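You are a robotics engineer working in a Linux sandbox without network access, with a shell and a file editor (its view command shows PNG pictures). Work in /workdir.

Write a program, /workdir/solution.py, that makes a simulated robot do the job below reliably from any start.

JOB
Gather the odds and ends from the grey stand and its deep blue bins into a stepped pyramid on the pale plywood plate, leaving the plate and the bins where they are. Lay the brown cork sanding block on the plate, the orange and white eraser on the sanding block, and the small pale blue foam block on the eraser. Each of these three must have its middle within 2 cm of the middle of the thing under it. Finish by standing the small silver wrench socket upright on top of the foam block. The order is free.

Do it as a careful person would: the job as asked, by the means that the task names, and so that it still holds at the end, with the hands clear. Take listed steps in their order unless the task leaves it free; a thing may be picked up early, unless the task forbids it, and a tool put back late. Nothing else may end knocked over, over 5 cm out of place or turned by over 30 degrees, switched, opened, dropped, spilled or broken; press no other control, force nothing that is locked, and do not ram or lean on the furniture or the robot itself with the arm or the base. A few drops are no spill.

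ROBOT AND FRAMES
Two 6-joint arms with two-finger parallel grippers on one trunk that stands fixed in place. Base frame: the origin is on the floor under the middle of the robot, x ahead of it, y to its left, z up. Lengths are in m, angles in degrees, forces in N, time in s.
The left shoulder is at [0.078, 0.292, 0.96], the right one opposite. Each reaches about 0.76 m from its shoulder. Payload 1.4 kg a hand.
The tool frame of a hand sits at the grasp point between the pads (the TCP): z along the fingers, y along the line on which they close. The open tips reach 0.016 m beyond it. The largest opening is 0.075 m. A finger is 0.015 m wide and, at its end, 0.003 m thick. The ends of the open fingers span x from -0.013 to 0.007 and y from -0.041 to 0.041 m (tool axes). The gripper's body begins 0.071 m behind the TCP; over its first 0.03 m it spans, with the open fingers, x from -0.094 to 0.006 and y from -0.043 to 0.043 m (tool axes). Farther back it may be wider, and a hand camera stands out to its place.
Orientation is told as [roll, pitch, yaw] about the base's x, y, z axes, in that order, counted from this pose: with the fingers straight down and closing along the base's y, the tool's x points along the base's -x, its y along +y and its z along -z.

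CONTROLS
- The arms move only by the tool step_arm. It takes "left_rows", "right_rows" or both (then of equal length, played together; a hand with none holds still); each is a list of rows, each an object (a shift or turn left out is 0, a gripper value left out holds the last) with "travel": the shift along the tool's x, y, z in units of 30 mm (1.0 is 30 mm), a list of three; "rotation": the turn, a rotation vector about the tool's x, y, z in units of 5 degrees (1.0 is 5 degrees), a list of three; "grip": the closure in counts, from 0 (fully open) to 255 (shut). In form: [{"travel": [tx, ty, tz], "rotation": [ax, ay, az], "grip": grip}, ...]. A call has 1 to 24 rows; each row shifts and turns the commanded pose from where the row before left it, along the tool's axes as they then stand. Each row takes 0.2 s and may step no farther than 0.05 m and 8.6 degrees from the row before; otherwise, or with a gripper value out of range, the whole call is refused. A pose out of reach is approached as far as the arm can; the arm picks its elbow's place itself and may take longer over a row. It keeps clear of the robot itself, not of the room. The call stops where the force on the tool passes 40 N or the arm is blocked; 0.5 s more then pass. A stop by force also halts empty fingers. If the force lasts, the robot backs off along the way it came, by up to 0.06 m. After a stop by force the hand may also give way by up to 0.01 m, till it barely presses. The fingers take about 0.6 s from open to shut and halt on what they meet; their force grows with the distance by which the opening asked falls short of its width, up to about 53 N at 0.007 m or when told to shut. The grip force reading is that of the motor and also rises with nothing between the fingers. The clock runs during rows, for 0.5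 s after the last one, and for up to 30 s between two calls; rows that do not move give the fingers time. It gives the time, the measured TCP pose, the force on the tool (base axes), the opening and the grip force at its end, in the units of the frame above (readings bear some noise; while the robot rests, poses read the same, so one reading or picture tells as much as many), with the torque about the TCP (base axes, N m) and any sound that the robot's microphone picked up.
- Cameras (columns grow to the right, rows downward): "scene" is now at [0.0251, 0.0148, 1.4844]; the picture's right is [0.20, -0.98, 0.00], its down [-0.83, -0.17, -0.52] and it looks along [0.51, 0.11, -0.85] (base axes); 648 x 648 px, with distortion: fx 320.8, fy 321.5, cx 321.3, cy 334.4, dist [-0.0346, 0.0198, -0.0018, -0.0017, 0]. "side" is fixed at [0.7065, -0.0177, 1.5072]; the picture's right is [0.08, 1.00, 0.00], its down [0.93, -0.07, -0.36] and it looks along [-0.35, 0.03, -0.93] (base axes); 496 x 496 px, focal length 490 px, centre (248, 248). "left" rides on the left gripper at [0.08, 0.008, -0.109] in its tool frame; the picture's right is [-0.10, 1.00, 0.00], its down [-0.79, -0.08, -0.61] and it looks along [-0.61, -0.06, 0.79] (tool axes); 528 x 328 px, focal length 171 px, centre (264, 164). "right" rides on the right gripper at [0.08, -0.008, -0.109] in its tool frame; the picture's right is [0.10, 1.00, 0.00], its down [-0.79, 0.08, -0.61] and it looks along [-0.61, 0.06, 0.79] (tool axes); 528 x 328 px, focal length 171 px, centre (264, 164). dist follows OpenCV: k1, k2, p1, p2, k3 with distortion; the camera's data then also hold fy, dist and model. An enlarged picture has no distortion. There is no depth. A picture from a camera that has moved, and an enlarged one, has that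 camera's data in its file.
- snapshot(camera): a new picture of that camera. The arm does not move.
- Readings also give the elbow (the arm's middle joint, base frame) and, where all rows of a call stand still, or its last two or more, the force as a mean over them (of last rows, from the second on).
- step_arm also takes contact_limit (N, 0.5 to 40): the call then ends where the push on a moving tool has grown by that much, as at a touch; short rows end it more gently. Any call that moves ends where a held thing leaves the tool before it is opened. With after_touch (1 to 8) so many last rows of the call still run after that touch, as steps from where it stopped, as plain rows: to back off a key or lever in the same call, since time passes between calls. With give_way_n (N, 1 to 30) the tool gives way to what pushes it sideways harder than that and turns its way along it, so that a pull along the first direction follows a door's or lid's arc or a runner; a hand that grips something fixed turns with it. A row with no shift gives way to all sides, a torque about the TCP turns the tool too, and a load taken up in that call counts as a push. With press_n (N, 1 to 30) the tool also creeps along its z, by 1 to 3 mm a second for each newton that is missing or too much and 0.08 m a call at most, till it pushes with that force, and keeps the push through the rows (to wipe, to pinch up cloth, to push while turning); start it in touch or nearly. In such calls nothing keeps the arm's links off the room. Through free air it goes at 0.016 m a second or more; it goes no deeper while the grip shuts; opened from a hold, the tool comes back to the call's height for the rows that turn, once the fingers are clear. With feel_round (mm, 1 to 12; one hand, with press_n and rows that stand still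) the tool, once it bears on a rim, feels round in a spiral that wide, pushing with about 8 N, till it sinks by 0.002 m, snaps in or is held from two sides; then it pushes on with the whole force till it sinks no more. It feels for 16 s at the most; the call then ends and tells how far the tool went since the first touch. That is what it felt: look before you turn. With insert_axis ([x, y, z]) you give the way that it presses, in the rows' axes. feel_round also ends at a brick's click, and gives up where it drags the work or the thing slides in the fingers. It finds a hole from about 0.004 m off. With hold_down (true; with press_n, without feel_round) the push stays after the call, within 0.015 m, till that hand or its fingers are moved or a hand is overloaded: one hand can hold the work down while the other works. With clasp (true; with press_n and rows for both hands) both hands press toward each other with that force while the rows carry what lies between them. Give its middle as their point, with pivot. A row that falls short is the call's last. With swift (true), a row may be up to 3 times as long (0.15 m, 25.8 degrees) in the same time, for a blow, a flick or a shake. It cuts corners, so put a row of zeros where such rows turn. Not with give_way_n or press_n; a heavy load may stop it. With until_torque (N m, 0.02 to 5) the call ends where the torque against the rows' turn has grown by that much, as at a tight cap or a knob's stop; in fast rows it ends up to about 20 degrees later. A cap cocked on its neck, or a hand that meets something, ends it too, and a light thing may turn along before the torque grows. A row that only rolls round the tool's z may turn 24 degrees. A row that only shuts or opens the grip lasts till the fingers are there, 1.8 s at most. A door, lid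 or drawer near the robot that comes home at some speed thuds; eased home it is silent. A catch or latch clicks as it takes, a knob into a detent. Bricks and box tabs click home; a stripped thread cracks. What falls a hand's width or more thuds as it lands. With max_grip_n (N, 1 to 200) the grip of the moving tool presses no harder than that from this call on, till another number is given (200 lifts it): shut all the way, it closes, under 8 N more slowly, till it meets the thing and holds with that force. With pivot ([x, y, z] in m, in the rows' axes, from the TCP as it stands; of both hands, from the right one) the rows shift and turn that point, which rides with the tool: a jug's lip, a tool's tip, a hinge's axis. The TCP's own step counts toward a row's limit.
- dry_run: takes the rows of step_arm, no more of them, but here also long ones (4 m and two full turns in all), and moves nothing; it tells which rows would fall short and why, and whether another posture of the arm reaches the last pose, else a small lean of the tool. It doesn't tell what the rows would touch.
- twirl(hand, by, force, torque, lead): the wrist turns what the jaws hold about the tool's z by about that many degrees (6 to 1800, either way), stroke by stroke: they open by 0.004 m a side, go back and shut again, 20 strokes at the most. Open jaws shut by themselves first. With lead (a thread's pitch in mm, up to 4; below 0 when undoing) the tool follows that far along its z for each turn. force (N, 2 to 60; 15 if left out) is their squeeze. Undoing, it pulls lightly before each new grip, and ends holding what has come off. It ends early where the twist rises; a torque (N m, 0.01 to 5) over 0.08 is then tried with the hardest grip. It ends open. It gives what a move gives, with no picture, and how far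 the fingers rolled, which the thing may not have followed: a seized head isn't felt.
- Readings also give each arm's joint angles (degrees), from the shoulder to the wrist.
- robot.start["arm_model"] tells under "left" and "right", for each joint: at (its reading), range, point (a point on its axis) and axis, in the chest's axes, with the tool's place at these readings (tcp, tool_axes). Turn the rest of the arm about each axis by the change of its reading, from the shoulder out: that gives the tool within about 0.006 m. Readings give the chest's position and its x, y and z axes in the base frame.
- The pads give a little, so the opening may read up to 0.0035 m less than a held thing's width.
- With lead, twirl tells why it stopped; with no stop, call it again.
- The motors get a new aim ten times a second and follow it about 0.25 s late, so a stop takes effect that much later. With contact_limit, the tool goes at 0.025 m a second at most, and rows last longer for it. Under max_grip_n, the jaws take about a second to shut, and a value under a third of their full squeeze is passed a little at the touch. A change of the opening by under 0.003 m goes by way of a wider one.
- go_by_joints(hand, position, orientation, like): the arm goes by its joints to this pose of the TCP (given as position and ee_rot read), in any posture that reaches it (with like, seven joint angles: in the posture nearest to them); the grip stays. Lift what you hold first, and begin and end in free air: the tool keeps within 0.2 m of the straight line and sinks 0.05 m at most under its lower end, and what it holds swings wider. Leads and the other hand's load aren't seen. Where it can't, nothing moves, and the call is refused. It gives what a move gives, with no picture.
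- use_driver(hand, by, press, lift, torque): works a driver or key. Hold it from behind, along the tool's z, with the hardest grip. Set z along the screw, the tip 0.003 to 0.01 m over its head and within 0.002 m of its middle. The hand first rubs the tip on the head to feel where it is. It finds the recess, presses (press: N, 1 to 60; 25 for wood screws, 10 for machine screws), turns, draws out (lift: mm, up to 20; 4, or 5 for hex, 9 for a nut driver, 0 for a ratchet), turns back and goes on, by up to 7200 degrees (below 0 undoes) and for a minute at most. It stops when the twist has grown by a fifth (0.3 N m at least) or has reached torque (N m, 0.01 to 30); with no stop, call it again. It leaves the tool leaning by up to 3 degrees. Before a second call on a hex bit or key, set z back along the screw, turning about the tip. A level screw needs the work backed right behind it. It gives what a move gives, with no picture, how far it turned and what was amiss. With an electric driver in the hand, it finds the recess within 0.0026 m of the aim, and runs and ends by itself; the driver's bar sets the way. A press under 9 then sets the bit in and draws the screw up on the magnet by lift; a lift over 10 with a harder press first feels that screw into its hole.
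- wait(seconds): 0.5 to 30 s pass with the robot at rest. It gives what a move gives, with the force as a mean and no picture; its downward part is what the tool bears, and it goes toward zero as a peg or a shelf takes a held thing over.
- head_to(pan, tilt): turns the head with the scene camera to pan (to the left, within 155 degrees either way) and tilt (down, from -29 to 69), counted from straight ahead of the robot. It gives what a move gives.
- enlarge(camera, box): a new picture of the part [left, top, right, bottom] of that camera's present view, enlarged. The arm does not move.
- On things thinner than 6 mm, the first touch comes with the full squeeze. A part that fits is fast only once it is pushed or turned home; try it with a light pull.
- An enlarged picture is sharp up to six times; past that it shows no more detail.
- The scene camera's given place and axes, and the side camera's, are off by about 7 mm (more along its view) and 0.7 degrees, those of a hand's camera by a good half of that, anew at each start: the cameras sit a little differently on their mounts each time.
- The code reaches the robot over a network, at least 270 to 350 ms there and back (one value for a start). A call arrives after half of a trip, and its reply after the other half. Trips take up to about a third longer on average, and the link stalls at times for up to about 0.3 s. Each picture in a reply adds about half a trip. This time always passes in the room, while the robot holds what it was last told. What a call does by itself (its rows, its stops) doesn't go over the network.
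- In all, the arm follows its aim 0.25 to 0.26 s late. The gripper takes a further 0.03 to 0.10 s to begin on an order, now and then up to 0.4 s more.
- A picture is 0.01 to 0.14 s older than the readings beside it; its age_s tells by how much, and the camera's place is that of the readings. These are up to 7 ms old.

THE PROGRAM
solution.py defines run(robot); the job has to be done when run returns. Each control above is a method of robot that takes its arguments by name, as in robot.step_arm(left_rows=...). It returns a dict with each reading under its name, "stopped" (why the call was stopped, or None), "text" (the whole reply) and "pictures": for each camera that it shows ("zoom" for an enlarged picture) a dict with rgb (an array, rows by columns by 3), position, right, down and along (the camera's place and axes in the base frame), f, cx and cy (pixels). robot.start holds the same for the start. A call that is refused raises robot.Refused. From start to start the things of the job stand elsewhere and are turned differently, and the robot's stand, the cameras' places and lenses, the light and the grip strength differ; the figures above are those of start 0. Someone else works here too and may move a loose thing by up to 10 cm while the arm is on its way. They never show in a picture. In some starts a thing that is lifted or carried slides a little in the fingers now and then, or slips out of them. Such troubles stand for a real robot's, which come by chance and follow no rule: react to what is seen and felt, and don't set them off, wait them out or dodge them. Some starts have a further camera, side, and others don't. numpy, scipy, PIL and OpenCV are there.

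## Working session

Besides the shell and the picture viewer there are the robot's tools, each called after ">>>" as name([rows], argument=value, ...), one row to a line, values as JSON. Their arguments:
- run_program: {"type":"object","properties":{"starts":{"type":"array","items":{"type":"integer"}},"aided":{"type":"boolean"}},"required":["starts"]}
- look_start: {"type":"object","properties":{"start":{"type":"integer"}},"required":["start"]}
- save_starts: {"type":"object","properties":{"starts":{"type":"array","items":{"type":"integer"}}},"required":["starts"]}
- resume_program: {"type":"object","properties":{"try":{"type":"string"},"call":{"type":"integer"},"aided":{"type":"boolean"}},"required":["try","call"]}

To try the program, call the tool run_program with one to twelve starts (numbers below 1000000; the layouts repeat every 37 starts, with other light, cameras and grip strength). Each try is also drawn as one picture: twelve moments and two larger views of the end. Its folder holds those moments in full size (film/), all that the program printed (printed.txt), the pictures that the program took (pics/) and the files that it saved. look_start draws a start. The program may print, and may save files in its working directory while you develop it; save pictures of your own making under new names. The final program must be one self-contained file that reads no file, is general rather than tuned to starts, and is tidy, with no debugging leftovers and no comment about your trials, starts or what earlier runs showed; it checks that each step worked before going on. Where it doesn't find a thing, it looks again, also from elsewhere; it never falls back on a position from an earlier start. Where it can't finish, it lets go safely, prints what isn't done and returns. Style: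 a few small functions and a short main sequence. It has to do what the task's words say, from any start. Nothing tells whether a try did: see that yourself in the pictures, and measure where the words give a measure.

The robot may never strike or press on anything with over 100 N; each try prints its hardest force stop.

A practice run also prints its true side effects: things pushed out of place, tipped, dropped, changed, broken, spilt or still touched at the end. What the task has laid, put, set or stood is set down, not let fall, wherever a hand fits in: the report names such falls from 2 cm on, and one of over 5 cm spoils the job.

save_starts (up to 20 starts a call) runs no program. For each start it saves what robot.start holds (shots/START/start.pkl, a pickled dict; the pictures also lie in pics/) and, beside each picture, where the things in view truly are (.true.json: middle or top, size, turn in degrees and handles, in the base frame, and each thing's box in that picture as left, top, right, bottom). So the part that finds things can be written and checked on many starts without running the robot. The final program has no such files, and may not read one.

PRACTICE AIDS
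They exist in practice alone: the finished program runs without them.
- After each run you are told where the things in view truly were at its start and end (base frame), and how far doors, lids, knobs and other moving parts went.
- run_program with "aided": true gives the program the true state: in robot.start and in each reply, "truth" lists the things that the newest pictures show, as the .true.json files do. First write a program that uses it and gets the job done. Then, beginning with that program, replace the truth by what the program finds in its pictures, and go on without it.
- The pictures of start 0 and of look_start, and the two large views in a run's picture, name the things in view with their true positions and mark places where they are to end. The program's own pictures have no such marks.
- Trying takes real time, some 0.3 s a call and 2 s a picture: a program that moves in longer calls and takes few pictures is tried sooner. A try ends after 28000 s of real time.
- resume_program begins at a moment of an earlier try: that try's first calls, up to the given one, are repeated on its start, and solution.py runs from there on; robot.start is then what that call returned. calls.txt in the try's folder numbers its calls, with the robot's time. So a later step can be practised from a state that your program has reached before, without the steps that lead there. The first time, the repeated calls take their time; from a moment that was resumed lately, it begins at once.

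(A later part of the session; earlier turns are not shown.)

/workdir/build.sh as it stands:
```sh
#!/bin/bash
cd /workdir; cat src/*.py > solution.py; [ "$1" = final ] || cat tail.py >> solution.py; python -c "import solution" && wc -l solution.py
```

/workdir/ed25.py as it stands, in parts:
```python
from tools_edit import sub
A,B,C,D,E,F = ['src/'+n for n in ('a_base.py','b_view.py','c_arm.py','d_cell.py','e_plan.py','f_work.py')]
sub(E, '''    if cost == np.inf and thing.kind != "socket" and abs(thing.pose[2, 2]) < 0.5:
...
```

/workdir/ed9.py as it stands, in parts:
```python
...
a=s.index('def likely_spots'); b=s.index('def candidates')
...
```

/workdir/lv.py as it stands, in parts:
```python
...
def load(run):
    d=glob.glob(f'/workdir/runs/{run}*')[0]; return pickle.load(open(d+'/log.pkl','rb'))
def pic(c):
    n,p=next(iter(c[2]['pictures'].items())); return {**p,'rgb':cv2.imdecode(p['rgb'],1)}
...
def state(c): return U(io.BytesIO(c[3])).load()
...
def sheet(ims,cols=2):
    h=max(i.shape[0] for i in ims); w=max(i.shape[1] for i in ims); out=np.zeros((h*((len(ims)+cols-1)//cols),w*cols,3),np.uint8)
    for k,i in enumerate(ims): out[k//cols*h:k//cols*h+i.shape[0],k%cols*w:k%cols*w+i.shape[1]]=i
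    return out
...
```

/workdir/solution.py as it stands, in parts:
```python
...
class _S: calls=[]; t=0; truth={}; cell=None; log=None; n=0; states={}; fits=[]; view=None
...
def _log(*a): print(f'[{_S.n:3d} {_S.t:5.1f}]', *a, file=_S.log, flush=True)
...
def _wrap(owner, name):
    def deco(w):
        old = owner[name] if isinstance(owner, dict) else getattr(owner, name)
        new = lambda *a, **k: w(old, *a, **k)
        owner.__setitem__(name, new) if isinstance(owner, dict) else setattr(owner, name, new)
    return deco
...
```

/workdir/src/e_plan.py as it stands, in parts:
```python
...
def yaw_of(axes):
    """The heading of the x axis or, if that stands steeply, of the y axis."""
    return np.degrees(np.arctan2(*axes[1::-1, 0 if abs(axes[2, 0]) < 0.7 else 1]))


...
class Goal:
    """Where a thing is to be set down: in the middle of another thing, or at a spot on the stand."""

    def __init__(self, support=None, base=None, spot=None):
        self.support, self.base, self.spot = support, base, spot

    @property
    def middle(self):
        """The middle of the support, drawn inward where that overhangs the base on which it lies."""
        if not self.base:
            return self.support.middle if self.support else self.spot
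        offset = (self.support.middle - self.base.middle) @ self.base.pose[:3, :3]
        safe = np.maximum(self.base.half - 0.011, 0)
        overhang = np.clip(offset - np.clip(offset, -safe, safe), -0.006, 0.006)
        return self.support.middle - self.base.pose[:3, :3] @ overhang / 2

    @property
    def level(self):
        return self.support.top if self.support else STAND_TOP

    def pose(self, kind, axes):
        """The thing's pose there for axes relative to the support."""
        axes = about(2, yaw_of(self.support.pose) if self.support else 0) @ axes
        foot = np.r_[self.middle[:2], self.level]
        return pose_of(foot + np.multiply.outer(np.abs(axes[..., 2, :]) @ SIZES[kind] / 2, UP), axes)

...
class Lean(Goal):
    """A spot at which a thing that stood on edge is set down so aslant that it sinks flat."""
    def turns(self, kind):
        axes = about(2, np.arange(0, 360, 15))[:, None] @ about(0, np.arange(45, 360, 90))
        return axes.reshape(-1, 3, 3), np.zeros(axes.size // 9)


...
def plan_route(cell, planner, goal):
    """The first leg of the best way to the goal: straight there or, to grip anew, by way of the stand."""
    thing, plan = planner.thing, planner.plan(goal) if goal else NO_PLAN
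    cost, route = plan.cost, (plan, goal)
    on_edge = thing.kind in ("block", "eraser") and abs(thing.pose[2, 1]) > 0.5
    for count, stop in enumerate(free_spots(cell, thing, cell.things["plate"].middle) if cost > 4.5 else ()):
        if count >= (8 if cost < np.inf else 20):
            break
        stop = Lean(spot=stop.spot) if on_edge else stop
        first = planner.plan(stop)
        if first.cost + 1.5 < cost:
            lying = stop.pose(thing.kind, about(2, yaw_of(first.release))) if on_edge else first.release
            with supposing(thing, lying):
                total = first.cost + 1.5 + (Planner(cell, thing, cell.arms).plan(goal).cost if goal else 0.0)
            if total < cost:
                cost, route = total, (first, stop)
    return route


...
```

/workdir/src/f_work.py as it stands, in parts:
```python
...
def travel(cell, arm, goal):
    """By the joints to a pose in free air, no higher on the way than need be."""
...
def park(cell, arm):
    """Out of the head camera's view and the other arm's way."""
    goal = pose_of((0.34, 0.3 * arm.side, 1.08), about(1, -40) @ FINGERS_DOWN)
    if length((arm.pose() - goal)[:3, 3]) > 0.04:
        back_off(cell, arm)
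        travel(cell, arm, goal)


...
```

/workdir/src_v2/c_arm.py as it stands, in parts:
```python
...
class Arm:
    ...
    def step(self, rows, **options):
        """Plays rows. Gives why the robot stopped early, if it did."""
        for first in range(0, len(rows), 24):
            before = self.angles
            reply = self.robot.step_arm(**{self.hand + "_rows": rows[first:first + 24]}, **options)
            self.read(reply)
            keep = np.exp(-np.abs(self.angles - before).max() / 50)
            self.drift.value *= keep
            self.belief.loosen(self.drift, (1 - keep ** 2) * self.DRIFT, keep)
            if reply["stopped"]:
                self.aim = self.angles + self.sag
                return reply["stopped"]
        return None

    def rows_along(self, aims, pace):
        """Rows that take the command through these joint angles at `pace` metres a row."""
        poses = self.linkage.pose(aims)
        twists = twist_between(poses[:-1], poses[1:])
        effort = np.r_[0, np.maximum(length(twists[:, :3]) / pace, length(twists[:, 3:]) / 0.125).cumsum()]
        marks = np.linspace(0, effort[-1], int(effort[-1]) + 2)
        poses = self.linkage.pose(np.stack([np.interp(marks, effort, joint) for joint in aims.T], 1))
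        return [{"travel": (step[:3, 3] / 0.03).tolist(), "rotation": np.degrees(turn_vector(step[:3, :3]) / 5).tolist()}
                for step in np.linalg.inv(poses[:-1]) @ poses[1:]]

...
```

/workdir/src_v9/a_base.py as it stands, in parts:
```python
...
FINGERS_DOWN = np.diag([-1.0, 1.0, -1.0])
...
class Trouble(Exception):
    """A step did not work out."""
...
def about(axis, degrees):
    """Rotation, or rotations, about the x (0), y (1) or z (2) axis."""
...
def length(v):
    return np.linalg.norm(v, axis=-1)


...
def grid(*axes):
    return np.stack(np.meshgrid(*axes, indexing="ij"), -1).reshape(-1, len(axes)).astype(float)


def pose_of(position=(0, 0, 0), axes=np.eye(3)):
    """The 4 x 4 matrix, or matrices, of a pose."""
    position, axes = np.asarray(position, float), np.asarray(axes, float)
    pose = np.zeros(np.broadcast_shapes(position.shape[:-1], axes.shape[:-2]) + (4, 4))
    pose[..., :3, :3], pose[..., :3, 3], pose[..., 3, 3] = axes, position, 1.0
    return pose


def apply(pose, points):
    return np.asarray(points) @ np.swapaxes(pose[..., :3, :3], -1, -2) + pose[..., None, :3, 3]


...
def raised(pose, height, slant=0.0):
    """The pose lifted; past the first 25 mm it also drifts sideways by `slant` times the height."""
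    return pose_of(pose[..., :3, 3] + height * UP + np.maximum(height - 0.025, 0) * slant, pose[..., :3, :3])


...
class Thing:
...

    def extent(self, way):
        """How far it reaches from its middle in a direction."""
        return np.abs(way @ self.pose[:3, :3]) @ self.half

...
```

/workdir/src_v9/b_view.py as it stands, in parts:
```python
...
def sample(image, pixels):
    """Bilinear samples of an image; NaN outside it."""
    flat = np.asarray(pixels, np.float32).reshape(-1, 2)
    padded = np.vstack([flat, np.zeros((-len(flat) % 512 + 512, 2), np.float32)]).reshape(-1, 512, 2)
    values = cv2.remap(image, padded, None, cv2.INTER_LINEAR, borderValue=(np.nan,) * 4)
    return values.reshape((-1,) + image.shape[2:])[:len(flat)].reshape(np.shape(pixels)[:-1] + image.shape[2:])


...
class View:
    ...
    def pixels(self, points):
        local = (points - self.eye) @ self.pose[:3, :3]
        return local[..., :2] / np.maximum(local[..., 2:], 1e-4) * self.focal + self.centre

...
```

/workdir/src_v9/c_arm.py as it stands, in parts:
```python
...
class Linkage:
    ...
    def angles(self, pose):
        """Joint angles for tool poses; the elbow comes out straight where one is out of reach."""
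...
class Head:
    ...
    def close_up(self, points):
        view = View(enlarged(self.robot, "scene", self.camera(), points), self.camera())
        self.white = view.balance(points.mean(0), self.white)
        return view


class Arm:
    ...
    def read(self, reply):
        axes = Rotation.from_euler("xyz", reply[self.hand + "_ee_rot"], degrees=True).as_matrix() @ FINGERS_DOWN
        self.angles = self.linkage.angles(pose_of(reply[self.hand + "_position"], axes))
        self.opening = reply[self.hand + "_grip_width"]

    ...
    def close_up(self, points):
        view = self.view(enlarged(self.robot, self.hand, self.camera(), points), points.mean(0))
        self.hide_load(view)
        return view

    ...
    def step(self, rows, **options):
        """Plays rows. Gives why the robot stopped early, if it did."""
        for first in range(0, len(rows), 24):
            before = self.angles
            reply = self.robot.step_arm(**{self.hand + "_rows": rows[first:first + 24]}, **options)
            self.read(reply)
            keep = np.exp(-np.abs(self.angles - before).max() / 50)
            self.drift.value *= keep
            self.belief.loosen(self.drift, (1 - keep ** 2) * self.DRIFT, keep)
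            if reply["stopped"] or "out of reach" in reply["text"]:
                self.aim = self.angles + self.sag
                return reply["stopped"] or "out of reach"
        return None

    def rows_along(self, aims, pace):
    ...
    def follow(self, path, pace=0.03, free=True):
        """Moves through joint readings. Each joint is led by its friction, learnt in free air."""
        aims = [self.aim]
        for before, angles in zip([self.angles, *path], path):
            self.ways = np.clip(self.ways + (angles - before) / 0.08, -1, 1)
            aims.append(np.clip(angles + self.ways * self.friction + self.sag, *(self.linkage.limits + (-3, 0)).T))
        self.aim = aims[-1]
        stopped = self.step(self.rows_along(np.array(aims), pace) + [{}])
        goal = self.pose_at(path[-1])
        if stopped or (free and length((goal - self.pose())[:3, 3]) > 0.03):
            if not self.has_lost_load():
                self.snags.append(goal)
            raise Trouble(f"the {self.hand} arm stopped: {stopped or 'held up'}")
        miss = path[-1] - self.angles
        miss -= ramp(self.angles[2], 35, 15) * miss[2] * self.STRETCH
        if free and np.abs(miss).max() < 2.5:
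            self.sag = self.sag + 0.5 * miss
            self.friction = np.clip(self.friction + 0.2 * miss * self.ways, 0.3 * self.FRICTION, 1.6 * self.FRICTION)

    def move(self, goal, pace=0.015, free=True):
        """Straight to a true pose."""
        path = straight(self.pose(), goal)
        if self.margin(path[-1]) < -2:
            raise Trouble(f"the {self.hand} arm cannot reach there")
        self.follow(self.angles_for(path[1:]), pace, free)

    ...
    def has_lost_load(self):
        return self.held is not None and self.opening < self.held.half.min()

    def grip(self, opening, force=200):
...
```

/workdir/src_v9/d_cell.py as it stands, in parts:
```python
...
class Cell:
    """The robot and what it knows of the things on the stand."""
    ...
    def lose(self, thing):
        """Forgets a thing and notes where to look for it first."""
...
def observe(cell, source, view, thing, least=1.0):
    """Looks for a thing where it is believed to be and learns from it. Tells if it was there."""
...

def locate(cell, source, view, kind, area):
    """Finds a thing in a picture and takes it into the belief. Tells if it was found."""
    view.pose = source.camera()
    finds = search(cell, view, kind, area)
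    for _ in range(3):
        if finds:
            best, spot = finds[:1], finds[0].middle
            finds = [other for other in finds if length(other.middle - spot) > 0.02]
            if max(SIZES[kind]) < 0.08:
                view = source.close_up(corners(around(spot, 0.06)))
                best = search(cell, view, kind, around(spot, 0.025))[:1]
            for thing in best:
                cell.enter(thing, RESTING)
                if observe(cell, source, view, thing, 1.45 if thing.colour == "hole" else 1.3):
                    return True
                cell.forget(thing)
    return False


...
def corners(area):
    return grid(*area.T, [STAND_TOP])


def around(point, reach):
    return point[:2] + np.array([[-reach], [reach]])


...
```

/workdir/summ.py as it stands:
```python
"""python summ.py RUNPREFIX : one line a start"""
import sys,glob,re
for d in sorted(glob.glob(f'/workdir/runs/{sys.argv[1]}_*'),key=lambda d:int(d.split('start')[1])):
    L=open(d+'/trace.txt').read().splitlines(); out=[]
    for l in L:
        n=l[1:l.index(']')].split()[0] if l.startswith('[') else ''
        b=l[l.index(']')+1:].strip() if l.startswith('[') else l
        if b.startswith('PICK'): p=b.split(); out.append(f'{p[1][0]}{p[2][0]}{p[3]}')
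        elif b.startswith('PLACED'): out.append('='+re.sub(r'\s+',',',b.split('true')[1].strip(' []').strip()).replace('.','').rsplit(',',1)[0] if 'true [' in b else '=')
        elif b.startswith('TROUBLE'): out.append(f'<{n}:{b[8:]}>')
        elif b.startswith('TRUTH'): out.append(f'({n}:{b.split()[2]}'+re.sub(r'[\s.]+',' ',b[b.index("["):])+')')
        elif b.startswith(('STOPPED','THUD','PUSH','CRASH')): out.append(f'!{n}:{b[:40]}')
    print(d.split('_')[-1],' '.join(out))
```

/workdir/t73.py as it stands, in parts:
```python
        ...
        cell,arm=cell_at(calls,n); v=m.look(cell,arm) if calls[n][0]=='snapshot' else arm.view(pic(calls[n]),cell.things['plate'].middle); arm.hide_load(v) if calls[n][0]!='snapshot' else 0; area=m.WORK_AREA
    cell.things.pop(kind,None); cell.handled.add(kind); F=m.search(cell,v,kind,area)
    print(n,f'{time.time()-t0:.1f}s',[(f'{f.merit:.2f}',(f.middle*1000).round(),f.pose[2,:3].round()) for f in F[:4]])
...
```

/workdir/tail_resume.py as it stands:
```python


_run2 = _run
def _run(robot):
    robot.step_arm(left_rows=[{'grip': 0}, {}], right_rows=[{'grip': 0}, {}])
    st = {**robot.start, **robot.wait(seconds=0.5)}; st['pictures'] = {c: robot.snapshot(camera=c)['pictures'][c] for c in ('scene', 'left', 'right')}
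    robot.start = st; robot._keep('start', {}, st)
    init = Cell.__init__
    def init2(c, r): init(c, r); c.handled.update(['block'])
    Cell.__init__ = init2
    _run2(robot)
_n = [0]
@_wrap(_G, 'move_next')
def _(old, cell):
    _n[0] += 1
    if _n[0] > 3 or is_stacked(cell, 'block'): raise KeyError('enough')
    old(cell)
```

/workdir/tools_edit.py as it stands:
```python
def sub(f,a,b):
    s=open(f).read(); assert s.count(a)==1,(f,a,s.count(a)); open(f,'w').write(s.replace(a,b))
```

```bash
cd /workdir && sed -n 9,75p runs/038_start112/trace.txt | cut -c1-130; python - <<'EOF'
import lv,numpy as np
calls,_=lv.load('038')
for n in range(30,57):
    c=calls[n]
    if c[0]=='step_arm' and 'left_position' in c[2]: print(n-1,len(c[1].get('left_rows',[])),c[2]['left_position'],c[2]['left_joint angles'],c[2]['left_contact_force'],[l[:200] for l in c[2]['text'].splitlines() if 'reach' in l])
EOF
```

```text
[  9  51.3] PICK block left 0.9 y-31 p36 r0 to [622.5 -64.8 600. ]
[ 10  72.7]     grip 0.0600 -> 0.0599 
[ 11  77.8]     move l 530 miss [-3.8 -1.3  0.6]
[ 12  77.8]   look l z0.723 jump [ -9.9 -16.9   9. ]  blo:0.97/0.68/6 blo:0.97/0.72/6 blo:0.97/0.68/6 blo:0.97/0.68/6 pla:0.98/0.6
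[ 13  80.3]     move l 22 miss [ 0.3  0.8 -1.1]
[ 14  80.3]   look l z0.711 jump [-1.3 -1.2  0.3]  blo:0.99/0.73/2 blo:1.00/0.73/1 blo:0.99/0.73/2 blo:0.99/0.73/2 soc:0.68/0.64/1
[ 15  82.6]     move l 12 miss [0.9 0.1 0.3]
[ 16  82.6]   look l z0.713 jump [-0.2 -0.7 -1.3]  blo:1.00/0.68/3 blo:1.00/0.68/1 blo:1.00/0.68/3 blo:1.00/0.68/3 pla:0.99/0.66/0
[ 16  82.6]  plan 0.8 w60 y-31 p32 r0 [16.6 21.6 -0. ]
[ 17  84.8]     move l 26 miss [-1.4  0.8 -2.3]
[ 18  84.8]   look l z0.686 jump [-0.3 -0.2 -0.4]  blo:0.99/0.69/1 blo:0.99/0.70/0 blo:0.99/0.69/1 blo:0.99/0.69/1 pla:0.98/0.65/0
[ 19  87.4]     move l 34 miss [ 0.2 -0.4  0.6]
[ 20  87.4]   look l z0.653 jump [-0.5  0.6  0.1]  blo:0.98/0.71/1 blo:0.98/0.74/0 blo:0.98/0.71/1 blo:0.98/0.71/1 pla:0.97/0.63/0
[ 21  90.4]     grip 0.0000 -> 0.0292 
[ 22  92.3]     move l 40 miss [-0.7  0.9 -1.6]
[ 22  92.3] PLACE block
[ 23  95.1]     move l 54 miss [-1.3  2.6 -5.3]
[ 24  95.1]   look l z0.688 jump [0.5 1.3 1.1] held [0.1 0.1] 1.5 blo:0.84/0.56/2 blo:1.00/0.64/20 blo:0.84/0.60/5 blo:0.92/0.56/2
[ 25  97.1]     move l 3 miss [-2.4  1.3 -4.5]
[ 26  98.7]     move l 5 miss [ 0.2 -1.1  1.3]
[ 27 100.8]     move l 31 miss [ 3.8 -1.2  5. ]
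[ 28 100.8]   look l z0.663 jump [-1.4  0.1  1.3] held [0.  0.2] 0.9 blo:0.84/0.55/0 blo:1.00/0.68/18 blo:0.83/0.58/1 blo:0.96/0.5
[ 29 103.2]     move l 7 miss [ 2.1 -0.7  3. ]
[ 30 104.4]     move l 4 miss [ 1.4 -0.7  3.1]
[ 31 105.9]     move l 4 miss [ 1.  -1.1  1.6]
[ 32 107.2]     move l 2 miss [ 1.  -0.8  2. ]
[ 33 109.1]     move l 12 miss [ 5.2 -3.1  9.9]
[ 34 110.9]     grip 0.0591 -> 0.0591 [ 0.9  5.1 14.7]
[ 34 110.9] TROUBLE the left fingers stopped: out of reach
[ 35 112.4]     move l 15 miss [-15.8   8.1 -28.7]
[ 35 112.4] PLACE block
[ 36 114.5]     move l 30 miss [-11.8   5.2 -22.6]
[ 37 117.6]     move l 81 miss [-12.2   7.  -22.7]
[ 38 117.6]   look l z0.676 jump [-1.6 -0.4  0. ] held [0. 0.] 0.0 blo:0.00/0.00/0 blo:0.00/0.00/0 blo:0.00/0.00/0 blo:0.00/0.00/0
[ 39 120.9]     move l 26 miss [ -9.4   5.7 -17.8]
[ 40 120.9]   look l z0.680 jump [-0.3 -0.1  0.3] held [0. 0.] 0.0 blo:0.00/0.00/0 blo:0.00/0.00/0 blo:0.00/0.00/0 blo:0.00/0.00/0
[ 41 124.1]     move l 21 miss [ -8.9   4.4 -18.7]
[ 42 124.1]   look l z0.680 jump [-0.1 -0.   0.1] held [0. 0.] 0.0 blo:0.00/0.00/0 blo:0.00/0.00/0 blo:0.00/0.00/0 blo:0.00/0.00/0
[ 43 127.7]     move l 10 miss [-11.8   6.2 -20.8]
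[ 44 130.6]     move l 25 miss [-11.2   6.1 -21.5]
[ 45 133.2]     move l 25 miss [-11.6   6.4 -22.3]
[ 46 136.1]     move l 26 miss [-11.6   7.2 -22.6]
[ 47 139.2]     move l 14 miss [-12.    4.8 -21.3]
[ 48 141.8]     move l 25 miss [-14.8   9.7 -28.6]
[ 48 141.8] TROUBLE the left arm stopped: held up
[ 49 144.9]     move l 65 miss [-12.9   5.3 -20.7]
[ 49 144.9] PLACE block
[ 50 147.1]     move l 30 miss [-12.4   5.6 -20.6]
[ 51 149.8]     move l 34 miss [-10.2   4.  -19.2]
[ 52 149.8]   look l z0.679 jump [-1.5  0.2  0.2] held [0. 0.] 0.0 blo:0.00/0.00/0 blo:0.00/0.00/0 blo:0.00/0.00/0 blo:0.00/0.00/0
[ 53 152.4]     move l 22 miss [-13.5   8.8 -28. ]
[ 53 152.4] TROUBLE the left arm stopped: held up
[ 54 154.7]     move l 30 miss [-10.7   6.6 -19.5]
[ 54 154.7] CRASH Traceback (most recent call last):
  File "solution.py", line 2007, in run
    try: _run(_Robot(robot))
         ~~~~^^^^^^^^^^^^^^^
  File "solution.py", line 2020, in _run
    _run2(robot)
    ~~~~~^^^^^^^
  File "solution.py", line 1879, in run
    move_next(cell)
    ~~~~~~~~~^^^^^^
  File "solution.py", line 1931, in <lambda>
    new = lambda *a, **k: w(old, *a, **k)
                          ~^^^^^^^^^^^^^^
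  File "solution.py", line 2025, in _
29 4 [0.605, -0.0601, 0.6757] [26.1, 85.5, 0.0, 56.6, -17.9, 71.6, 48.3] [6.6, -3.5, -4.1] []
30 2 [0.6045, -0.0601, 0.6757] [26.1, 85.4, 0.0, 56.2, -16.9, 71.6, 48.3] [-3.0, 1.5, 0.3] []
31 3 [0.604, -0.0605, 0.6742] [26.2, 85.6, 0.0, 56.6, -17.9, 71.9, 48.4] [0.7, 0.3, 2.3] []
32 2 [0.6041, -0.0603, 0.6746] [26.2, 85.5, 0.0, 56.5, -17.4, 71.9, 48.4] [-5.3, 2.7, 3.6] []
33 5 [0.6083, -0.0627, 0.673] [26.2, 87.0, 0.0, 54.3, -17.5, 71.9, 48.1] [-5.8, 4.0, 5.3] []
34 2 [0.6092, -0.0625, 0.6742] [26.2, 86.9, 0.0, 54.3, -17.7, 71.9, 48.1] [2.4, -1.2, -1.0] ["left hand out of reach, approached as far as the arm can: row 1 (row 1: the arm can't take that pose from this posture; short by 0.0 m and 3.0 degrees)"]
35 3 [0.5934, -0.0542, 0.6605] [26.2, 85.3, 0.0, 60.7, -20.8, 72.2, 48.1] [9.3, -4.0, -7.3] []
36 6 [0.5812, -0.0487, 0.6679] [26.3, 81.1, 0.0, 68.2, -23.8, 72.5, 48.1] [4.3, -2.4, -4.9] []
37 11 [0.5938, 0.0199, 0.6847] [28.5, 75.9, 0.0, 55.8, 12.9, 95.7, 10.6] [-5.0, 3.8, 2.4] []
39 8 [0.5953, 0.0179, 0.6891] [28.6, 75.2, 0.0, 56.8, 11.7, 95.9, 10.8] [-5.0, 3.1, 2.6] []
41 8 [0.5955, 0.0166, 0.6885] [28.8, 75.4, 0.0, 56.5, 11.6, 96.1, 10.8] [-6.1, 3.4, 3.4] []
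43 10 [0.5929, 0.0182, 0.6677] [28.7, 78.3, 0.0, 55.4, 10.5, 95.9, 10.8] [-7.0, 4.2, 3.6] []
44 10 [0.5936, 0.0181, 0.667] [28.7, 78.6, 0.0, 55.0, 10.5, 95.9, 10.9] [-5.9, 3.2, 2.4] []
45 9 [0.5932, 0.0184, 0.6662] [28.7, 78.6, 0.0, 55.1, 10.4, 95.9, 10.9] [-9.2, 4.6, 4.4] []
46 10 [0.5933, 0.0192, 0.6659] [28.6, 78.6, 0.0, 55.1, 10.5, 95.9, 10.9] [-5.1, 2.4, 2.3] []
47 11 [0.5932, 0.0166, 0.6447] [28.8, 82.6, 0.0, 51.9, 9.8, 95.9, 10.9] [-2.1, 1.8, 0.7] []
48 9 [0.5907, 0.0216, 0.6373] [28.6, 82.9, 0.0, 52.9, 8.9, 96.2, 11.0] [-2.4, 0.7, 1.4] []
49 11 [0.5767, 0.0216, 0.6813] [29.4, 72.7, 0.0, 63.6, 8.8, 96.7, 11.5] [5.7, -1.6, -1.9] []
50 6 [0.5638, 0.0276, 0.6906] [29.5, 68.1, 0.0, 71.0, 5.9, 96.8, 11.5] [3.6, -1.8, -2.9] []
51 9 [0.5837, 0.0218, 0.6872] [30.3, 74.0, 0.0, 59.1, 13.3, 104.7, 24.9] [-5.7, 3.7, 3.1] []
53 5 [0.5793, 0.0269, 0.6784] [30.1, 74.4, 0.0, 60.2, 12.8, 104.8, 25.3] [-3.1, 3.1, 0.8] []
54 7 [0.5681, 0.034, 0.6888] [30.0, 69.7, 0.0, 67.5, 10.4, 104.8, 25.3] [4.3, -3.4, -3.6] []Traceback (most recent call last):
  File "<stdin>", line 4, in <module>
IndexError: list index out of range
```

```bash
cd /workdir && grep -c "out of reach\|held up" runs/*/printed.txt | grep -v ":0"; for d in $(grep -l "out of reach" runs/0[12]*/trace.txt runs/03[01]*/trace.txt); do echo == $d; grep -n -m1 -B2 -A7 "out of reach" $d | cut -c1-150; done | head -70
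```

```text
runs/014_start18/printed.txt:21
runs/014_start20/printed.txt:11
runs/014_start25/printed.txt:15
runs/022_start72/printed.txt:1
runs/025_start73/printed.txt:7
runs/028_start16/printed.txt:2
runs/028_start28/printed.txt:2
runs/028_start3/printed.txt:2
runs/028_start33/printed.txt:2
runs/028_start40/printed.txt:2
runs/028_start8/printed.txt:1
runs/030_start88/printed.txt:25
runs/035_start112/printed.txt:23
runs/038_start112/printed.txt:4
== runs/030_start88/trace.txt
37-[ 26  56.1] PLACE block
38-[ 27  60.9]     move r 468 miss [ 68.8 -58.4 144.8]
39:[ 27  60.9] TROUBLE the right arm stopped: out of reach
40-[ 27  60.9] PLACE block
41-[ 28  62.0]     move r 162 miss [ 62.2 -36.  145. ]
42-[ 28  62.0] TROUBLE the right arm stopped: out of reach
43-[ 28  62.0] PLACE block
44-[ 29  63.2]     move r 171 miss [ 62.6 -65.8 144.9]
45-[ 29  63.2] TROUBLE the right arm stopped: out of reach
46-[ 29  63.2] PLACE block
```

```bash
cd /workdir && for r in 031_start97:19 031_start91:67 033_start112:44 030_start90:47 026_start49:21; do d=${r%:*}; n=${r#*:}; echo == $d; awk -F'[][ ]+' -v a=$n '$2>=a-1 && $2<=a+6' runs/$d/trace.txt | grep "move\|grip" | cut -c1-80; done; python - <<'EOF'
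import lv,numpy as np
np.set_printoptions(precision=2,suppress=True)
for r,n in (('031_start97',19),('031_start91',67),('033_start112',44),('030_start90',47),('026_start49',21)):
    calls,_=lv.load(r); i=n
    while calls[i][3] is None: i-=1
    j=n+3
    while calls[j][3] is None: j+=1
    h=int('right_rows' in calls[n][1]); a=lv.state(calls[i]).arms[h]; b=lv.state(calls[j]).arms[h]
    print(r,a.sag,b.sag)
EOF
```

```text
== 031_start97
[ 18  38.7]     grip 0.0000 -> 0.0619 
[ 19  41.6]     move r 30 miss [-3.9 -3.6 -4.1]
[ 20  43.5]    TRUTH moved block [0. 3. 0.] tilt 0
[ 20  43.5]     grip 0.0288 -> 0.0287 
[ 21  45.7]     move r 143 miss [-2.6 -2.6  0.3]
[ 23  56.2]     move r 466 miss [-1.  -1.6  5.7]
[ 24  61.4]     move l 534 miss [ 3.8 -1.4 -3.7]
== 031_start91
[ 66 175.0]     grip 0.0000 -> 0.0631 
[ 67 177.9]     move l 85 miss [3.8 1.2 0. ]
[ 68 182.7]     move l 293 miss [-3.7 -0.7 -4.5]
[ 69 184.2]     grip 0.0200 -> 0.0200 
[ 70 189.3]     move l 526 miss [ 0.5 -0.4  5.1]
[ 73 207.3]     grip 0.0360 -> 0.0360 
== 033_start112
[ 43  88.7]     grip 0.0000 -> 0.0212 
[ 44  91.1]     move l 55 miss [-1.   0.2  0.7]
[ 45  92.6]     grip 0.0202 -> 0.0200 
[ 46  96.4]     move l 136 miss [-0.1  0.3 -0.9]
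[ 49 106.5]     grip 0.0520 -> 0.0519 
[ 50 109.8]     move l 101 miss [ 1.  -0.7  2.5]
== 030_start90
[ 46  96.9]     move l 65 miss [ 2.  -0.4  1.1]
[ 47  99.3]     move l 233 miss [ 27.7 159.6  61.9]
[ 48 100.7]     grip 0.0200 -> 0.0198 
[ 49 104.4]     move l 327 miss [-2.5 -0.6  1.6]
[ 52 136.1]     grip 0.0750 -> 0.0750 
[ 53 139.6]     move l 315 miss [0.8 0.7 0.9]
== 026_start49
[ 20  38.0]     move l 30 miss [-5.4  2.8 -8.9]
[ 21  40.4]     move l 171 miss [91.3 76.7 -9.8]
[ 22  42.3]     grip 0.0307 -> 0.0312 
[ 23  47.6]     move l 541 miss [-1.7  0.9  1.4]
[ 25  51.9]     grip 0.0750 -> 0.0750 
[ 26  57.1]     move l 543 miss [-0.2  0.4 -1.6]
031_start97 [-0.18 -0.18  0.16 -0.08 -0.01 -0.13] [-0.09  0.25 -0.63  0.22 -0.22 -0.02]
031_start91 [ 0.02 -0.02 -0.37  0.11 -0.05 -0.09] [ 0.29  0.11 -0.23  0.2  -0.21  0.28]
033_start112 [ 0.07 -0.18 -0.18  0.01 -0.06 -0.02] [ 0.07 -0.07 -0.46  0.26 -0.13  0.06]
030_start90 [-0.02 -0.3  -0.01 -0.14  0.17 -0.19] [ 0.04  0.21 -0.13 -0.11  0.15  0.12]
026_start49 [ 0.07  0.08 -0.33  0.31 -0.01  0.08] [ 0.07  0.28 -0.79  0.36 -0.16  0.12]
```

```bash
cd /workdir && cat > ed26.py <<'EOF'
from tools_edit import sub
A,B,C,D,E,F = ['src/'+n for n in ('a_base.py','b_view.py','c_arm.py','d_cell.py','e_plan.py','f_work.py')]
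sub(C, '''        axes = Rotation.from_euler("xyz", reply[self.hand + "_ee_rot"], degrees=True).as_matrix() @ FINGERS_DOWN
        self.angles = self.linkage.angles(pose_of(reply[self.hand + "_position"], axes))
''', '''        self.reading = {"position": reply[self.hand + "_position"], "orientation": reply[self.hand + "_ee_rot"],
                        "like": reply[self.hand + "_joint angles"]}
        axes = Rotation.from_euler("xyz", self.reading["orientation"], degrees=True).as_matrix() @ FINGERS_DOWN
        self.angles = self.linkage.angles(pose_of(self.reading["position"], axes))
''')
sub(C, '''            if reply["stopped"] or "out of reach" in reply["text"]:
                self.aim = self.angles + self.sag
                return reply["stopped"] or "out of reach"
        return None
''', '''            if reply["stopped"]:
                self.aim = self.angles + self.sag
                return reply["stopped"]
            if "travel" in rows[0] and "out of reach" in reply["text"]:
                return self.give_in("out of reach")
        return None

    def give_in(self, reason):
        """Makes the pose at which the arm has stuck its commanded one. Passes the reason on."""
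        self.aim = self.angles
        with contextlib.suppress(self.robot.Refused):
            self.read(self.robot.go_by_joints(hand=self.hand, **self.reading))
        return reason
''')
sub(C, '''        if stopped or (free and length((goal - self.pose())[:3, 3]) > 0.03):
            if not self.has_lost_load():
                self.snags.append(goal)
            raise Trouble(f"the {self.hand} arm stopped: {stopped or 'held up'}")
''', '''        if free and not stopped and length((goal - self.pose())[:3, 3]) > 0.03:
            stopped = self.give_in("held up")
        if stopped:
            if not self.has_lost_load():
                self.snags.append(goal)
            raise Trouble(f"the {self.hand} arm stopped: {stopped}")
''')
sub(C, '''        return self.held is not None and self.opening < self.held.half.min()
''', '''        return self.held is not None and (self.opening < self.held.half.min() or not self.shut)
''')
EOF
python ed26.py && ./build.sh && cat > tail_exp2.py <<'EOF'

def _run(robot):
    cell = Cell(robot)
    for arm in cell.arms: park(cell, arm)
    arm = cell.arms[1]
    g = pose_of((0.5, -0.2, 0.85), about(1, -30) @ FINGERS_DOWN)
    travel(cell, arm, g); arm.move(raised(g, -0.03))
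    _log('DESYNC'); robot.step_arm(right_rows=[{'travel': [0.6, 0.3, -1.2], 'rotation': [0.5, 0.5, 0]}, {}])
    for k in range(4):
        try: arm.move(raised(g, 0.03 * (k % 2)))
        except Trouble as e: _log('T', e, _S.calls[-1][0], _S.calls[-1][2]['text'][:300])
    _log('FAR')
    try: _log(arm.step([{'travel': [-1.0, 0, 0.5]}] * 12))
    except Trouble as e: _log('T', e)
    _log(_S.calls[-1][0], _S.calls[-1][2]['text'][:500], _S.calls[-2][2]['text'][:700])
    for k in range(4):
        try: arm.move(raised(g, 0.03 * (k % 2)))
        except Trouble as e: _log('T', e)
EOF
cat tail_exp2.py >> solution.py
```

```text
2022 solution.py
```

>>> run_program(starts=[3], aided=true)

```text
start 3: the program ran to its end; ended at 38 s after 17 calls; force stops 0; side effects: none; picture: runs/039_start3/film.png
truly, at the start (base frame, m): sanding block middle [0.618, 0.018, 0.615], turned 180.0 degrees; plywood hatch blank middle [0.358, 0.033, 0.606], turned -146.0 degrees; eraser middle [0.387, 0.264, 0.61], turned 180.0 degrees; foam offcut middle [0.557, 0.244, 0.615], turned 180.0 degrees; wrench socket middle [0.443, -0.125, 0.614], turned -128.0 degrees; tubing bin middle [0.387, 0.264, 0.662], turned 180.0 degrees; spares bin middle [0.557, 0.264, 0.662], turned 180.0 degrees; maroon dust sheet middle [0.297, 0.501, 0.67], its own corners [[0.621, 0.532, 0.372], [-0.008, 0.516, 0.382], [-0.042, 0.474, 0.484], [0.616, 0.474, 0.492]], 7% lying open
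truly, at the end (base frame, m): sanding block middle [0.618, 0.018, 0.615], turned 180.0 degrees; plywood hatch blank middle [0.358, 0.033, 0.606], turned -146.0 degrees; eraser middle [0.387, 0.264, 0.61], turned 180.0 degrees; foam offcut middle [0.557, 0.244, 0.615], turned 180.0 degrees; wrench socket middle [0.443, -0.125, 0.614], turned -128.0 degrees; tubing bin middle [0.387, 0.264, 0.662], turned 180.0 degrees
```

```bash
cd /workdir && cut -c1-260 runs/039_start3/trace.txt
```

```text
[  1   2.7]     move l 216 miss [-3.4 -0.8  1.9]
[  2   6.2]     move r 330 miss [-1.7 -1.5  2.2]
[  3   9.5]     move r 301 miss [-0.4  0.6 -2.8]
[  4  11.2]     move r 27 miss [-1.1  0.6 -1.2]
[  4  11.2] DESYNC
[  7  15.3]     move r 31 miss [-30.9   9.5  20.6]
[  7  15.3] T the right arm stopped: held up go_by_joints t: 15.3
left_position: [0.3365, 0.299, 1.0814]
left_ee_rot: [0.0, -40.0, -0.3]
left_contact_force: [-0.1, 0.2, 1.4]
left_wrist_torque: [0.03, -0.03, 0.02]
left_grip_width: 0.0748
left_finger_force: 0.1
left_joint angles: [0.2, -22.3, 0.0, 105.3, 57.0, 89.9, -0.1]
left_elbow: [-0.019, 0.2984, 1.2036]
[  8  16.9]     move r 34 miss [-0.7 -0.2 -1.4]
[  9  18.6]     move r 29 miss [0.8 0.2 1. ]
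[ 10  20.3]     move r 29 miss [-0.8  0.1 -1.9]
[ 10  20.3] FAR
[ 12  23.2] out of reach
[ 12  23.2] go_by_joints t: 23.2
left_position: [0.3363, 0.299, 1.0812]
left_ee_rot: [0.0, -40.0, -0.3]
left_contact_force: [1.0, 0.7, 0.8]
left_wrist_torque: [0.03, 0.02, -0.04]
left_grip_width: 0.0748
left_finger_force: 0.1
left_joint angles: [0.2, -22.3, 0.0, 105.4, 57.0, 89.9, -0.1]
left_elbow: [-0.019, 0.2984, 1.2036]
right_position: [0.6462, -0.196, 0.9006]
right_ee_rot: [0.3, -31.8, 0.0]
right_contact_force: [-2.8, -0.4, -0.2]
right_wrist_torque: [0.0, -0.03, -0.03]
right_grip_width: 0.0752
right_finger_force: 0. t: 22.1
left_position: [0.3363, 0.299, 1.0812]
left_ee_rot: [0.0, -40.0, -0.3]
left_contact_force: [2.0, 0.6, 1.8]
left_wrist_torque: [0.03, 0.01, 0.02]
left_grip_width: 0.0748
left_finger_force: 0.2
left_joint angles: [0.2, -22.3, 0.0, 105.3, 57.0, 89.9, -0.1]
left_elbow: [-0.019, 0.2984, 1.2036]
right_position: [0.647, -0.1968, 0.9014]
right_ee_rot: [0.3, -32.0, 0.0]
right_contact_force: [-1.1, -0.3, -0.1]
right_wrist_torque: [-0.02, -0.07, -0.05]
right_grip_width: 0.0752
right_finger_force: 0.0
right_joint angles: [10.8, 68.1, 0.0, 19.5, 60.9, 95.4, 9.2]
right_elbow: [0.3211, -0.2496, 1.0562]
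right hand out of reach, approached as far as the arm can: row 5 (row 5: the arm can't take that 
[ 14  32.8]     move r 155 miss [ 0.3 -0.1 -1.3]
[ 15  34.6]     move r 31 miss [-0.6  0.7  0.2]
[ 16  36.3]     move r 30 miss [-0.4 -0.3  0.5]
[ 17  38.0]     move r 30 miss [ 0.6 -0.6  0.1]
[ 17  38.0] END
```

```bash
cd /workdir && sed -i "s/def init2(c, r): init(c, r); c.handled.update(\['block'\])/def init2(c, r): init(c, r); c.handled.update(['block']); [a.give_in('') for a in c.arms]/" tail_resume.py && ./build.sh && cat tail_resume.py >> solution.py; sed -n 101,112p runs/030_start85/trace.txt | cut -c1-150; sed 's/cell.things.pop(kind,None);/m.RESTS["eraser"]=[0,2,4,5]; cell.things.pop(kind,None);/' t73.py > t77.py; python t77.py 030_start85 eraser 83 86 88 108
```

```text
2022 solution.py
[ 80 230.1] TROUBLE the left arm stopped: stopped in row 8 (left hand): the held thing left the tool; the commanded pose is now the measured one
[ 81 231.5]     grip 0.0201 -> 0.0202 
[ 81 231.5] INSPECT [426.  148.5 663.1] ['eraser']
[ 82 234.4]     move l 104 miss [-2.5 -3.9  0.8]
[ 83 234.4]   look l z0.792 jump [ 0.7 -1.4  1.9]  foa:0.95/0.70/0 blo:0.99/0.62/1 pla:0.99/0.45/0 bin:0.76/0.74/1
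[ 83 234.4]   locate eraser False bin:0.76/0.74/1
[ 84 239.7]     move l 353 miss [-1.9 -3.1  6.4]
[ 86 239.7] INSPECT [426.9 149.2 663.2] ['eraser']
[ 87 246.5]     move l 351 miss [-0.9  2.8 -2.8]
[ 88 246.5]   look l z0.789 jump [-0.3  0.4  0.3]  blo:1.00/0.67/1 pla:0.98/0.62/5 soc:0.79/0.44/2 bin:0.81/0.73/0
[ 88 246.5]   locate eraser False bin:0.81/0.73/0
[ 88 246.5] INSPECT [597.6 152.1 662.5] ['eraser']
83 0.3s []
86 1.5s []
88 0.4s []
108 1.6s []
```

>>> resume_program(try="032_start112", call=22, aided=true)

```text
start 112: the program crashed; ended at 172 s after 69 calls; force stops 0; side effects: sander tipped; picture: runs/040_start112/film.png
truly, at the start (base frame, m): sanding block middle [0.639, -0.024, 0.615], turned 180.0 degrees; plywood hatch blank middle [0.49, -0.001, 0.606], turned -93.0 degrees; eraser middle [0.437, 0.227, 0.61], turned 180.0 degrees; foam offcut middle [0.607, 0.207, 0.615], turned 180.0 degrees; wrench socket middle [0.585, -0.169, 0.614], turned 32.0 degrees; tubing bin middle [0.437, 0.227, 0.662], turned 180.0 degrees; spares bin middle [0.607, 0.227, 0.662], turned 180.0 degrees; maroon dust sheet middle [0.347, 0.501, 0.67], its own corners [[0.671, 0.532, 0.372], [0.042, 0.516, 0.382], [0.008, 0.474, 0.484], [0.666, 0.474, 0.492]], 7% lying open
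truly, at the end (base frame, m): sanding block middle [0.492, 0.002, 0.627], turned -93.0 degrees; plywood hatch blank middle [0.488, -0.001, 0.606], turned -92.0 degrees; eraser middle [0.437, 0.227, 0.61], turned 180.0 degrees; foam offcut middle [0.607, 0.207, 0.615], turned 180.0 degrees; wrench socket middle [0.585, -0.169, 0.614], turned 32.0 degrees; tubing bin middle [0.437, 0.227, 0.662], turned 180.0 degrees; spares bin middle [0.607, 0.227, 0.662], turned 180.0 degrees; spanner middle [0.838, 0.217, 0.608], turned -92.0 degrees; blue parts bin middle [0.836, 0.232, 0.637], turned -169.0 degrees
Traceback (most recent call last):
  File "solution.py", line 2020, in run
    try: _run(_Robot(robot))
         ~~~~^^^^^^^^^^^^^^^
  File "solution.py", line 2033, in _run
    _run2(robot)
    ~~~~~^^^^^^^
  File "solution.py", line 1892, in run
    move_next(cell)
    ~~~~~~~~~^^^^^^
  File "solution.py", line 1944, in <lambda>
    new = lambda *a, **k: w(old, *a, **k)
                          ~^^^^^^^^^^^^^^
  File "solution.py", line 2038, in _
    if _n[0] > 3 or is_stacked(cell, 'block'): raise KeyError('enough')
                                               ^^^^^^^^^^^^^^^^^^^^^^^^
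KeyError: 'enough'
```

```bash
cd /workdir && python summ.py 040
```

```text
start112 bl0.9 (38:block[ -2 -6 -14 ] tilt 180) br0.9 =4,3 !69:CRASH Traceback (most recent call last):
```

```bash
cd /workdir && python - <<'EOF'
import lv,cv2,numpy as np
calls,fits=lv.load('040')
ns=[n for n,c in enumerate(calls) if c[0]=='snapshot' and n>8]; print(ns)
ims=[cv2.imread('runs/032_start112/pics/011_right.png'),cv2.imread('runs/032_start112/pics/014_right.png')]
for n in (ns[1],ns[3],ns[-8],ns[-7]):
    ims.append(np.ascontiguousarray(lv.pic(calls[n])['rgb'][...,::-1]))
ims=[cv2.resize(i[:230,110:420],None,fx=1.6,fy=1.6,interpolation=cv2.INTER_CUBIC) for i in ims]
cv2.imwrite('/tmp/lv.png',lv.sheet(ims,3))
EOF
```

```text
[16, 18, 20, 22, 26, 28, 32, 42, 45, 47, 49, 51, 57, 61, 65, 70]
```

View /tmp/lv.png

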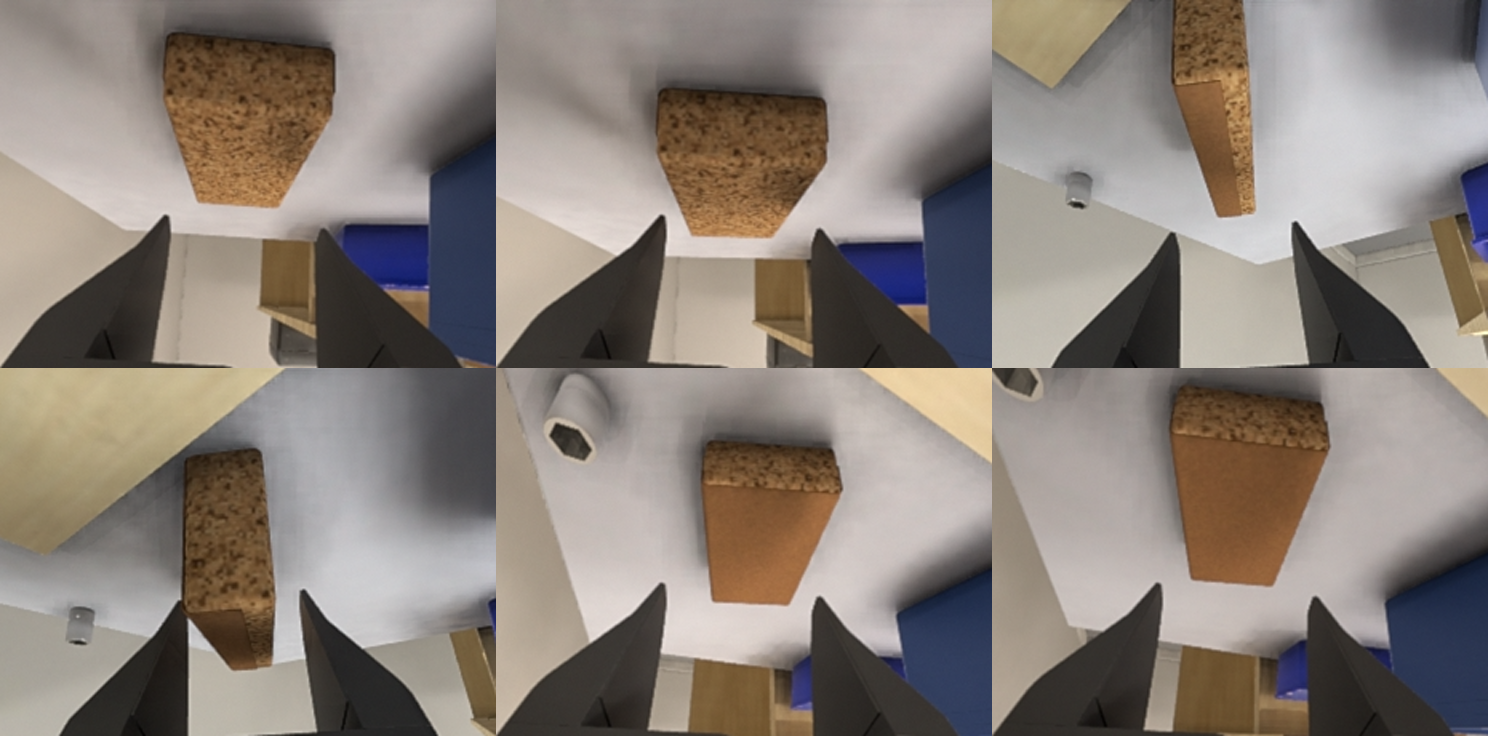

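```bash
cd /workdir && cat > ed27.py <<'EOF'
from tools_edit import sub
A,B,C,D,E,F = ['src/'+n for n in ('a_base.py','b_view.py','c_arm.py','d_cell.py','e_plan.py','f_work.py')]
sub(A, '''    def extent(self, way):
        """How far it reaches from its middle in a direction."""
''', '''    @property
    def on_edge(self):
        return self.kind in ("block", "eraser") and abs(self.pose[2, 1]) > 0.5

    def extent(self, way):
        """How far it reaches from its middle in a direction."""
''')
sub(D, '''def locate(cell, source, view, kind, area):''', '''def tell_faces(source, block):
    """Finds the top of a block on edge: the cork is speckled, the sandpaper round its underside smooth."""
    view = source.close_up(corners(around(block.middle, 0.09)))
    edge = np.sign(block.pose[2, 1]) * block.half[1]
    strips = [apply(block.pose, grid(np.arange(-0.04, 0.04, 0.002), [edge], [z])) for z in (0.009, -0.009)]
    top, underside = (np.median(np.abs(np.diff(sample(view.logs[..., 1], view.pixels(strip))))) for strip in strips)
    if top < underside:
        block.pose = block.pose @ pose_of(axes=about(0, 180))


def locate(cell, source, view, kind, area):''')
sub(D, '''                if observe(cell, source, view, thing, 1.45 if thing.colour == "hole" else 1.3):
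                    return True
''', '''                if observe(cell, source, view, thing, 1.45 if thing.colour == "hole" else 1.3):
                    if kind == "block" and thing.on_edge:
                        tell_faces(source, thing)
                    return True
''')
sub(E, '''about(0, np.arange(45, 360, 90))''', '''about(0, np.array([-45, 45]))''')
sub(E, '''    on_edge = thing.kind in ("block", "eraser") and abs(thing.pose[2, 1]) > 0.5
''', '')
sub(E, '''Lean(spot=stop.spot) if on_edge else stop''', '''Lean(spot=stop.spot) if thing.on_edge else stop''')
sub(E, '''yaw_of(first.release))) if on_edge else first.release''', '''yaw_of(first.release))) if thing.on_edge else first.release''')
EOF
python ed27.py && cat >> tail_resume.py <<'EOF'
@_wrap(_G, 'tell_faces')
def _(old, source, block):
    for src in (source,):
        old(src, block)
        v = _S.lastview; edge = np.sign(block.pose[2, 1]) * block.half[1]
        _log('FACES', block.pose[:3, 2], [round(float(np.median(np.abs(np.diff(sample(v.logs[..., 1], v.pixels(apply(block.pose, grid(np.arange(-0.04, 0.04, 0.002), [edge], [z])))))))), 3) for z in (0.012, 0.009, 0.006, -0.006, -0.009, -0.012)])
@_wrap(View, 'balance')
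def _(old, v, spot, white): _S.lastview = v; return old(v, spot, white)
@_wrap(_G, 'survey')
def _(old, cell):
    r = old(cell)
    if not hasattr(_S, 'again'):
        _S.again = 1; cell.lose(cell.things['block']); r = old(cell)
    return r
EOF
./build.sh && cat tail_resume.py >> solution.py && python -c "import solution"
```

```text
2037 solution.py
```

>>> resume_program(try="032_start112", call=22, aided=true)

```text
start 112: the program crashed; ended at 179 s after 62 calls; force stops 0; side effects: none; picture: runs/041_start112/film.png
truly, at the start (base frame, m): sanding block middle [0.639, -0.024, 0.615], turned 180.0 degrees; plywood hatch blank middle [0.49, -0.001, 0.606], turned -93.0 degrees; eraser middle [0.437, 0.227, 0.61], turned 180.0 degrees; foam offcut middle [0.607, 0.207, 0.615], turned 180.0 degrees; wrench socket middle [0.585, -0.169, 0.614], turned 32.0 degrees; tubing bin middle [0.437, 0.227, 0.662], turned 180.0 degrees; spares bin middle [0.607, 0.227, 0.662], turned 180.0 degrees; maroon dust sheet middle [0.347, 0.501, 0.67], its own corners [[0.671, 0.532, 0.372], [0.042, 0.516, 0.382], [0.008, 0.474, 0.484], [0.666, 0.474, 0.492]], 7% lying open
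truly, at the end (base frame, m): sanding block middle [0.488, 0.0, 0.627], turned -92.0 degrees; plywood hatch blank middle [0.488, -0.001, 0.606], turned -92.0 degrees; eraser middle [0.437, 0.227, 0.61], turned 180.0 degrees; foam offcut middle [0.607, 0.207, 0.615], turned 180.0 degrees; wrench socket middle [0.585, -0.169, 0.614], turned 32.0 degrees; tubing bin middle [0.437, 0.227, 0.662], turned 180.0 degrees; spares bin middle [0.607, 0.227, 0.662], turned 180.0 degrees; spanner middle [0.838, 0.217, 0.608], turned -92.0 degrees; blue parts bin middle [0.836, 0.232, 0.637], turned -169.0 degrees
Traceback (most recent call last):
  File "solution.py", line 2035, in run
    try: _run(_Robot(robot))
         ~~~~^^^^^^^^^^^^^^^
  File "solution.py", line 2048, in _run
    _run2(robot)
    ~~~~~^^^^^^^
  File "solution.py", line 1907, in run
    move_next(cell)
    ~~~~~~~~~^^^^^^
  File "solution.py", line 1959, in <lambda>
    new = lambda *a, **k: w(old, *a, **k)
                          ~^^^^^^^^^^^^^^
  File "solution.py", line 2053, in _
    if _n[0] > 3 or is_stacked(cell, 'block'): raise KeyError('enough')
                                               ^^^^^^^^^^^^^^^^^^^^^^^^
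KeyError: 'enough'
```

```bash
cd /workdir && d=$(ls -d runs/*_start112 | tail -1); echo $d; grep "FACES\|PICK\|PLACED\|TROUBLE\|TRUTH" $d/trace.txt | cut -c1-160
```

```text
runs/041_start112
[  9  55.2] FACES [0.5 0.9 0. ] [0.063, 0.056, 0.078, 0.013, 0.01, 0.012]
[ 15  68.7] FACES [ 0.5  0.9 -0. ] [0.031, 0.038, 0.04, 0.009, 0.009, 0.014]
[ 15  68.7] PICK block right 1.9 y-27 p48 r6 to [ 681.1 -129.3  600. ]
[ 27 119.5]    TRUTH moved block [1. 2. 1.] tilt 85
[ 37 136.4]    TRUTH moved block [ -2.   4. -15.] tilt 0
[ 39 139.0] PICK block right 1.6 y-19 p48 r3 to plate
[ 50 158.8]    TRUTH moved block [-1. -2.  0.] tilt 0
[ 62 178.4] PLACED block believed [-0.  -0.6 20.9] true [ 0.  1. 21.]
```

```bash
cd /workdir && cp -r src src_v10 && ./build.sh
```

```text
2037 solution.py
```

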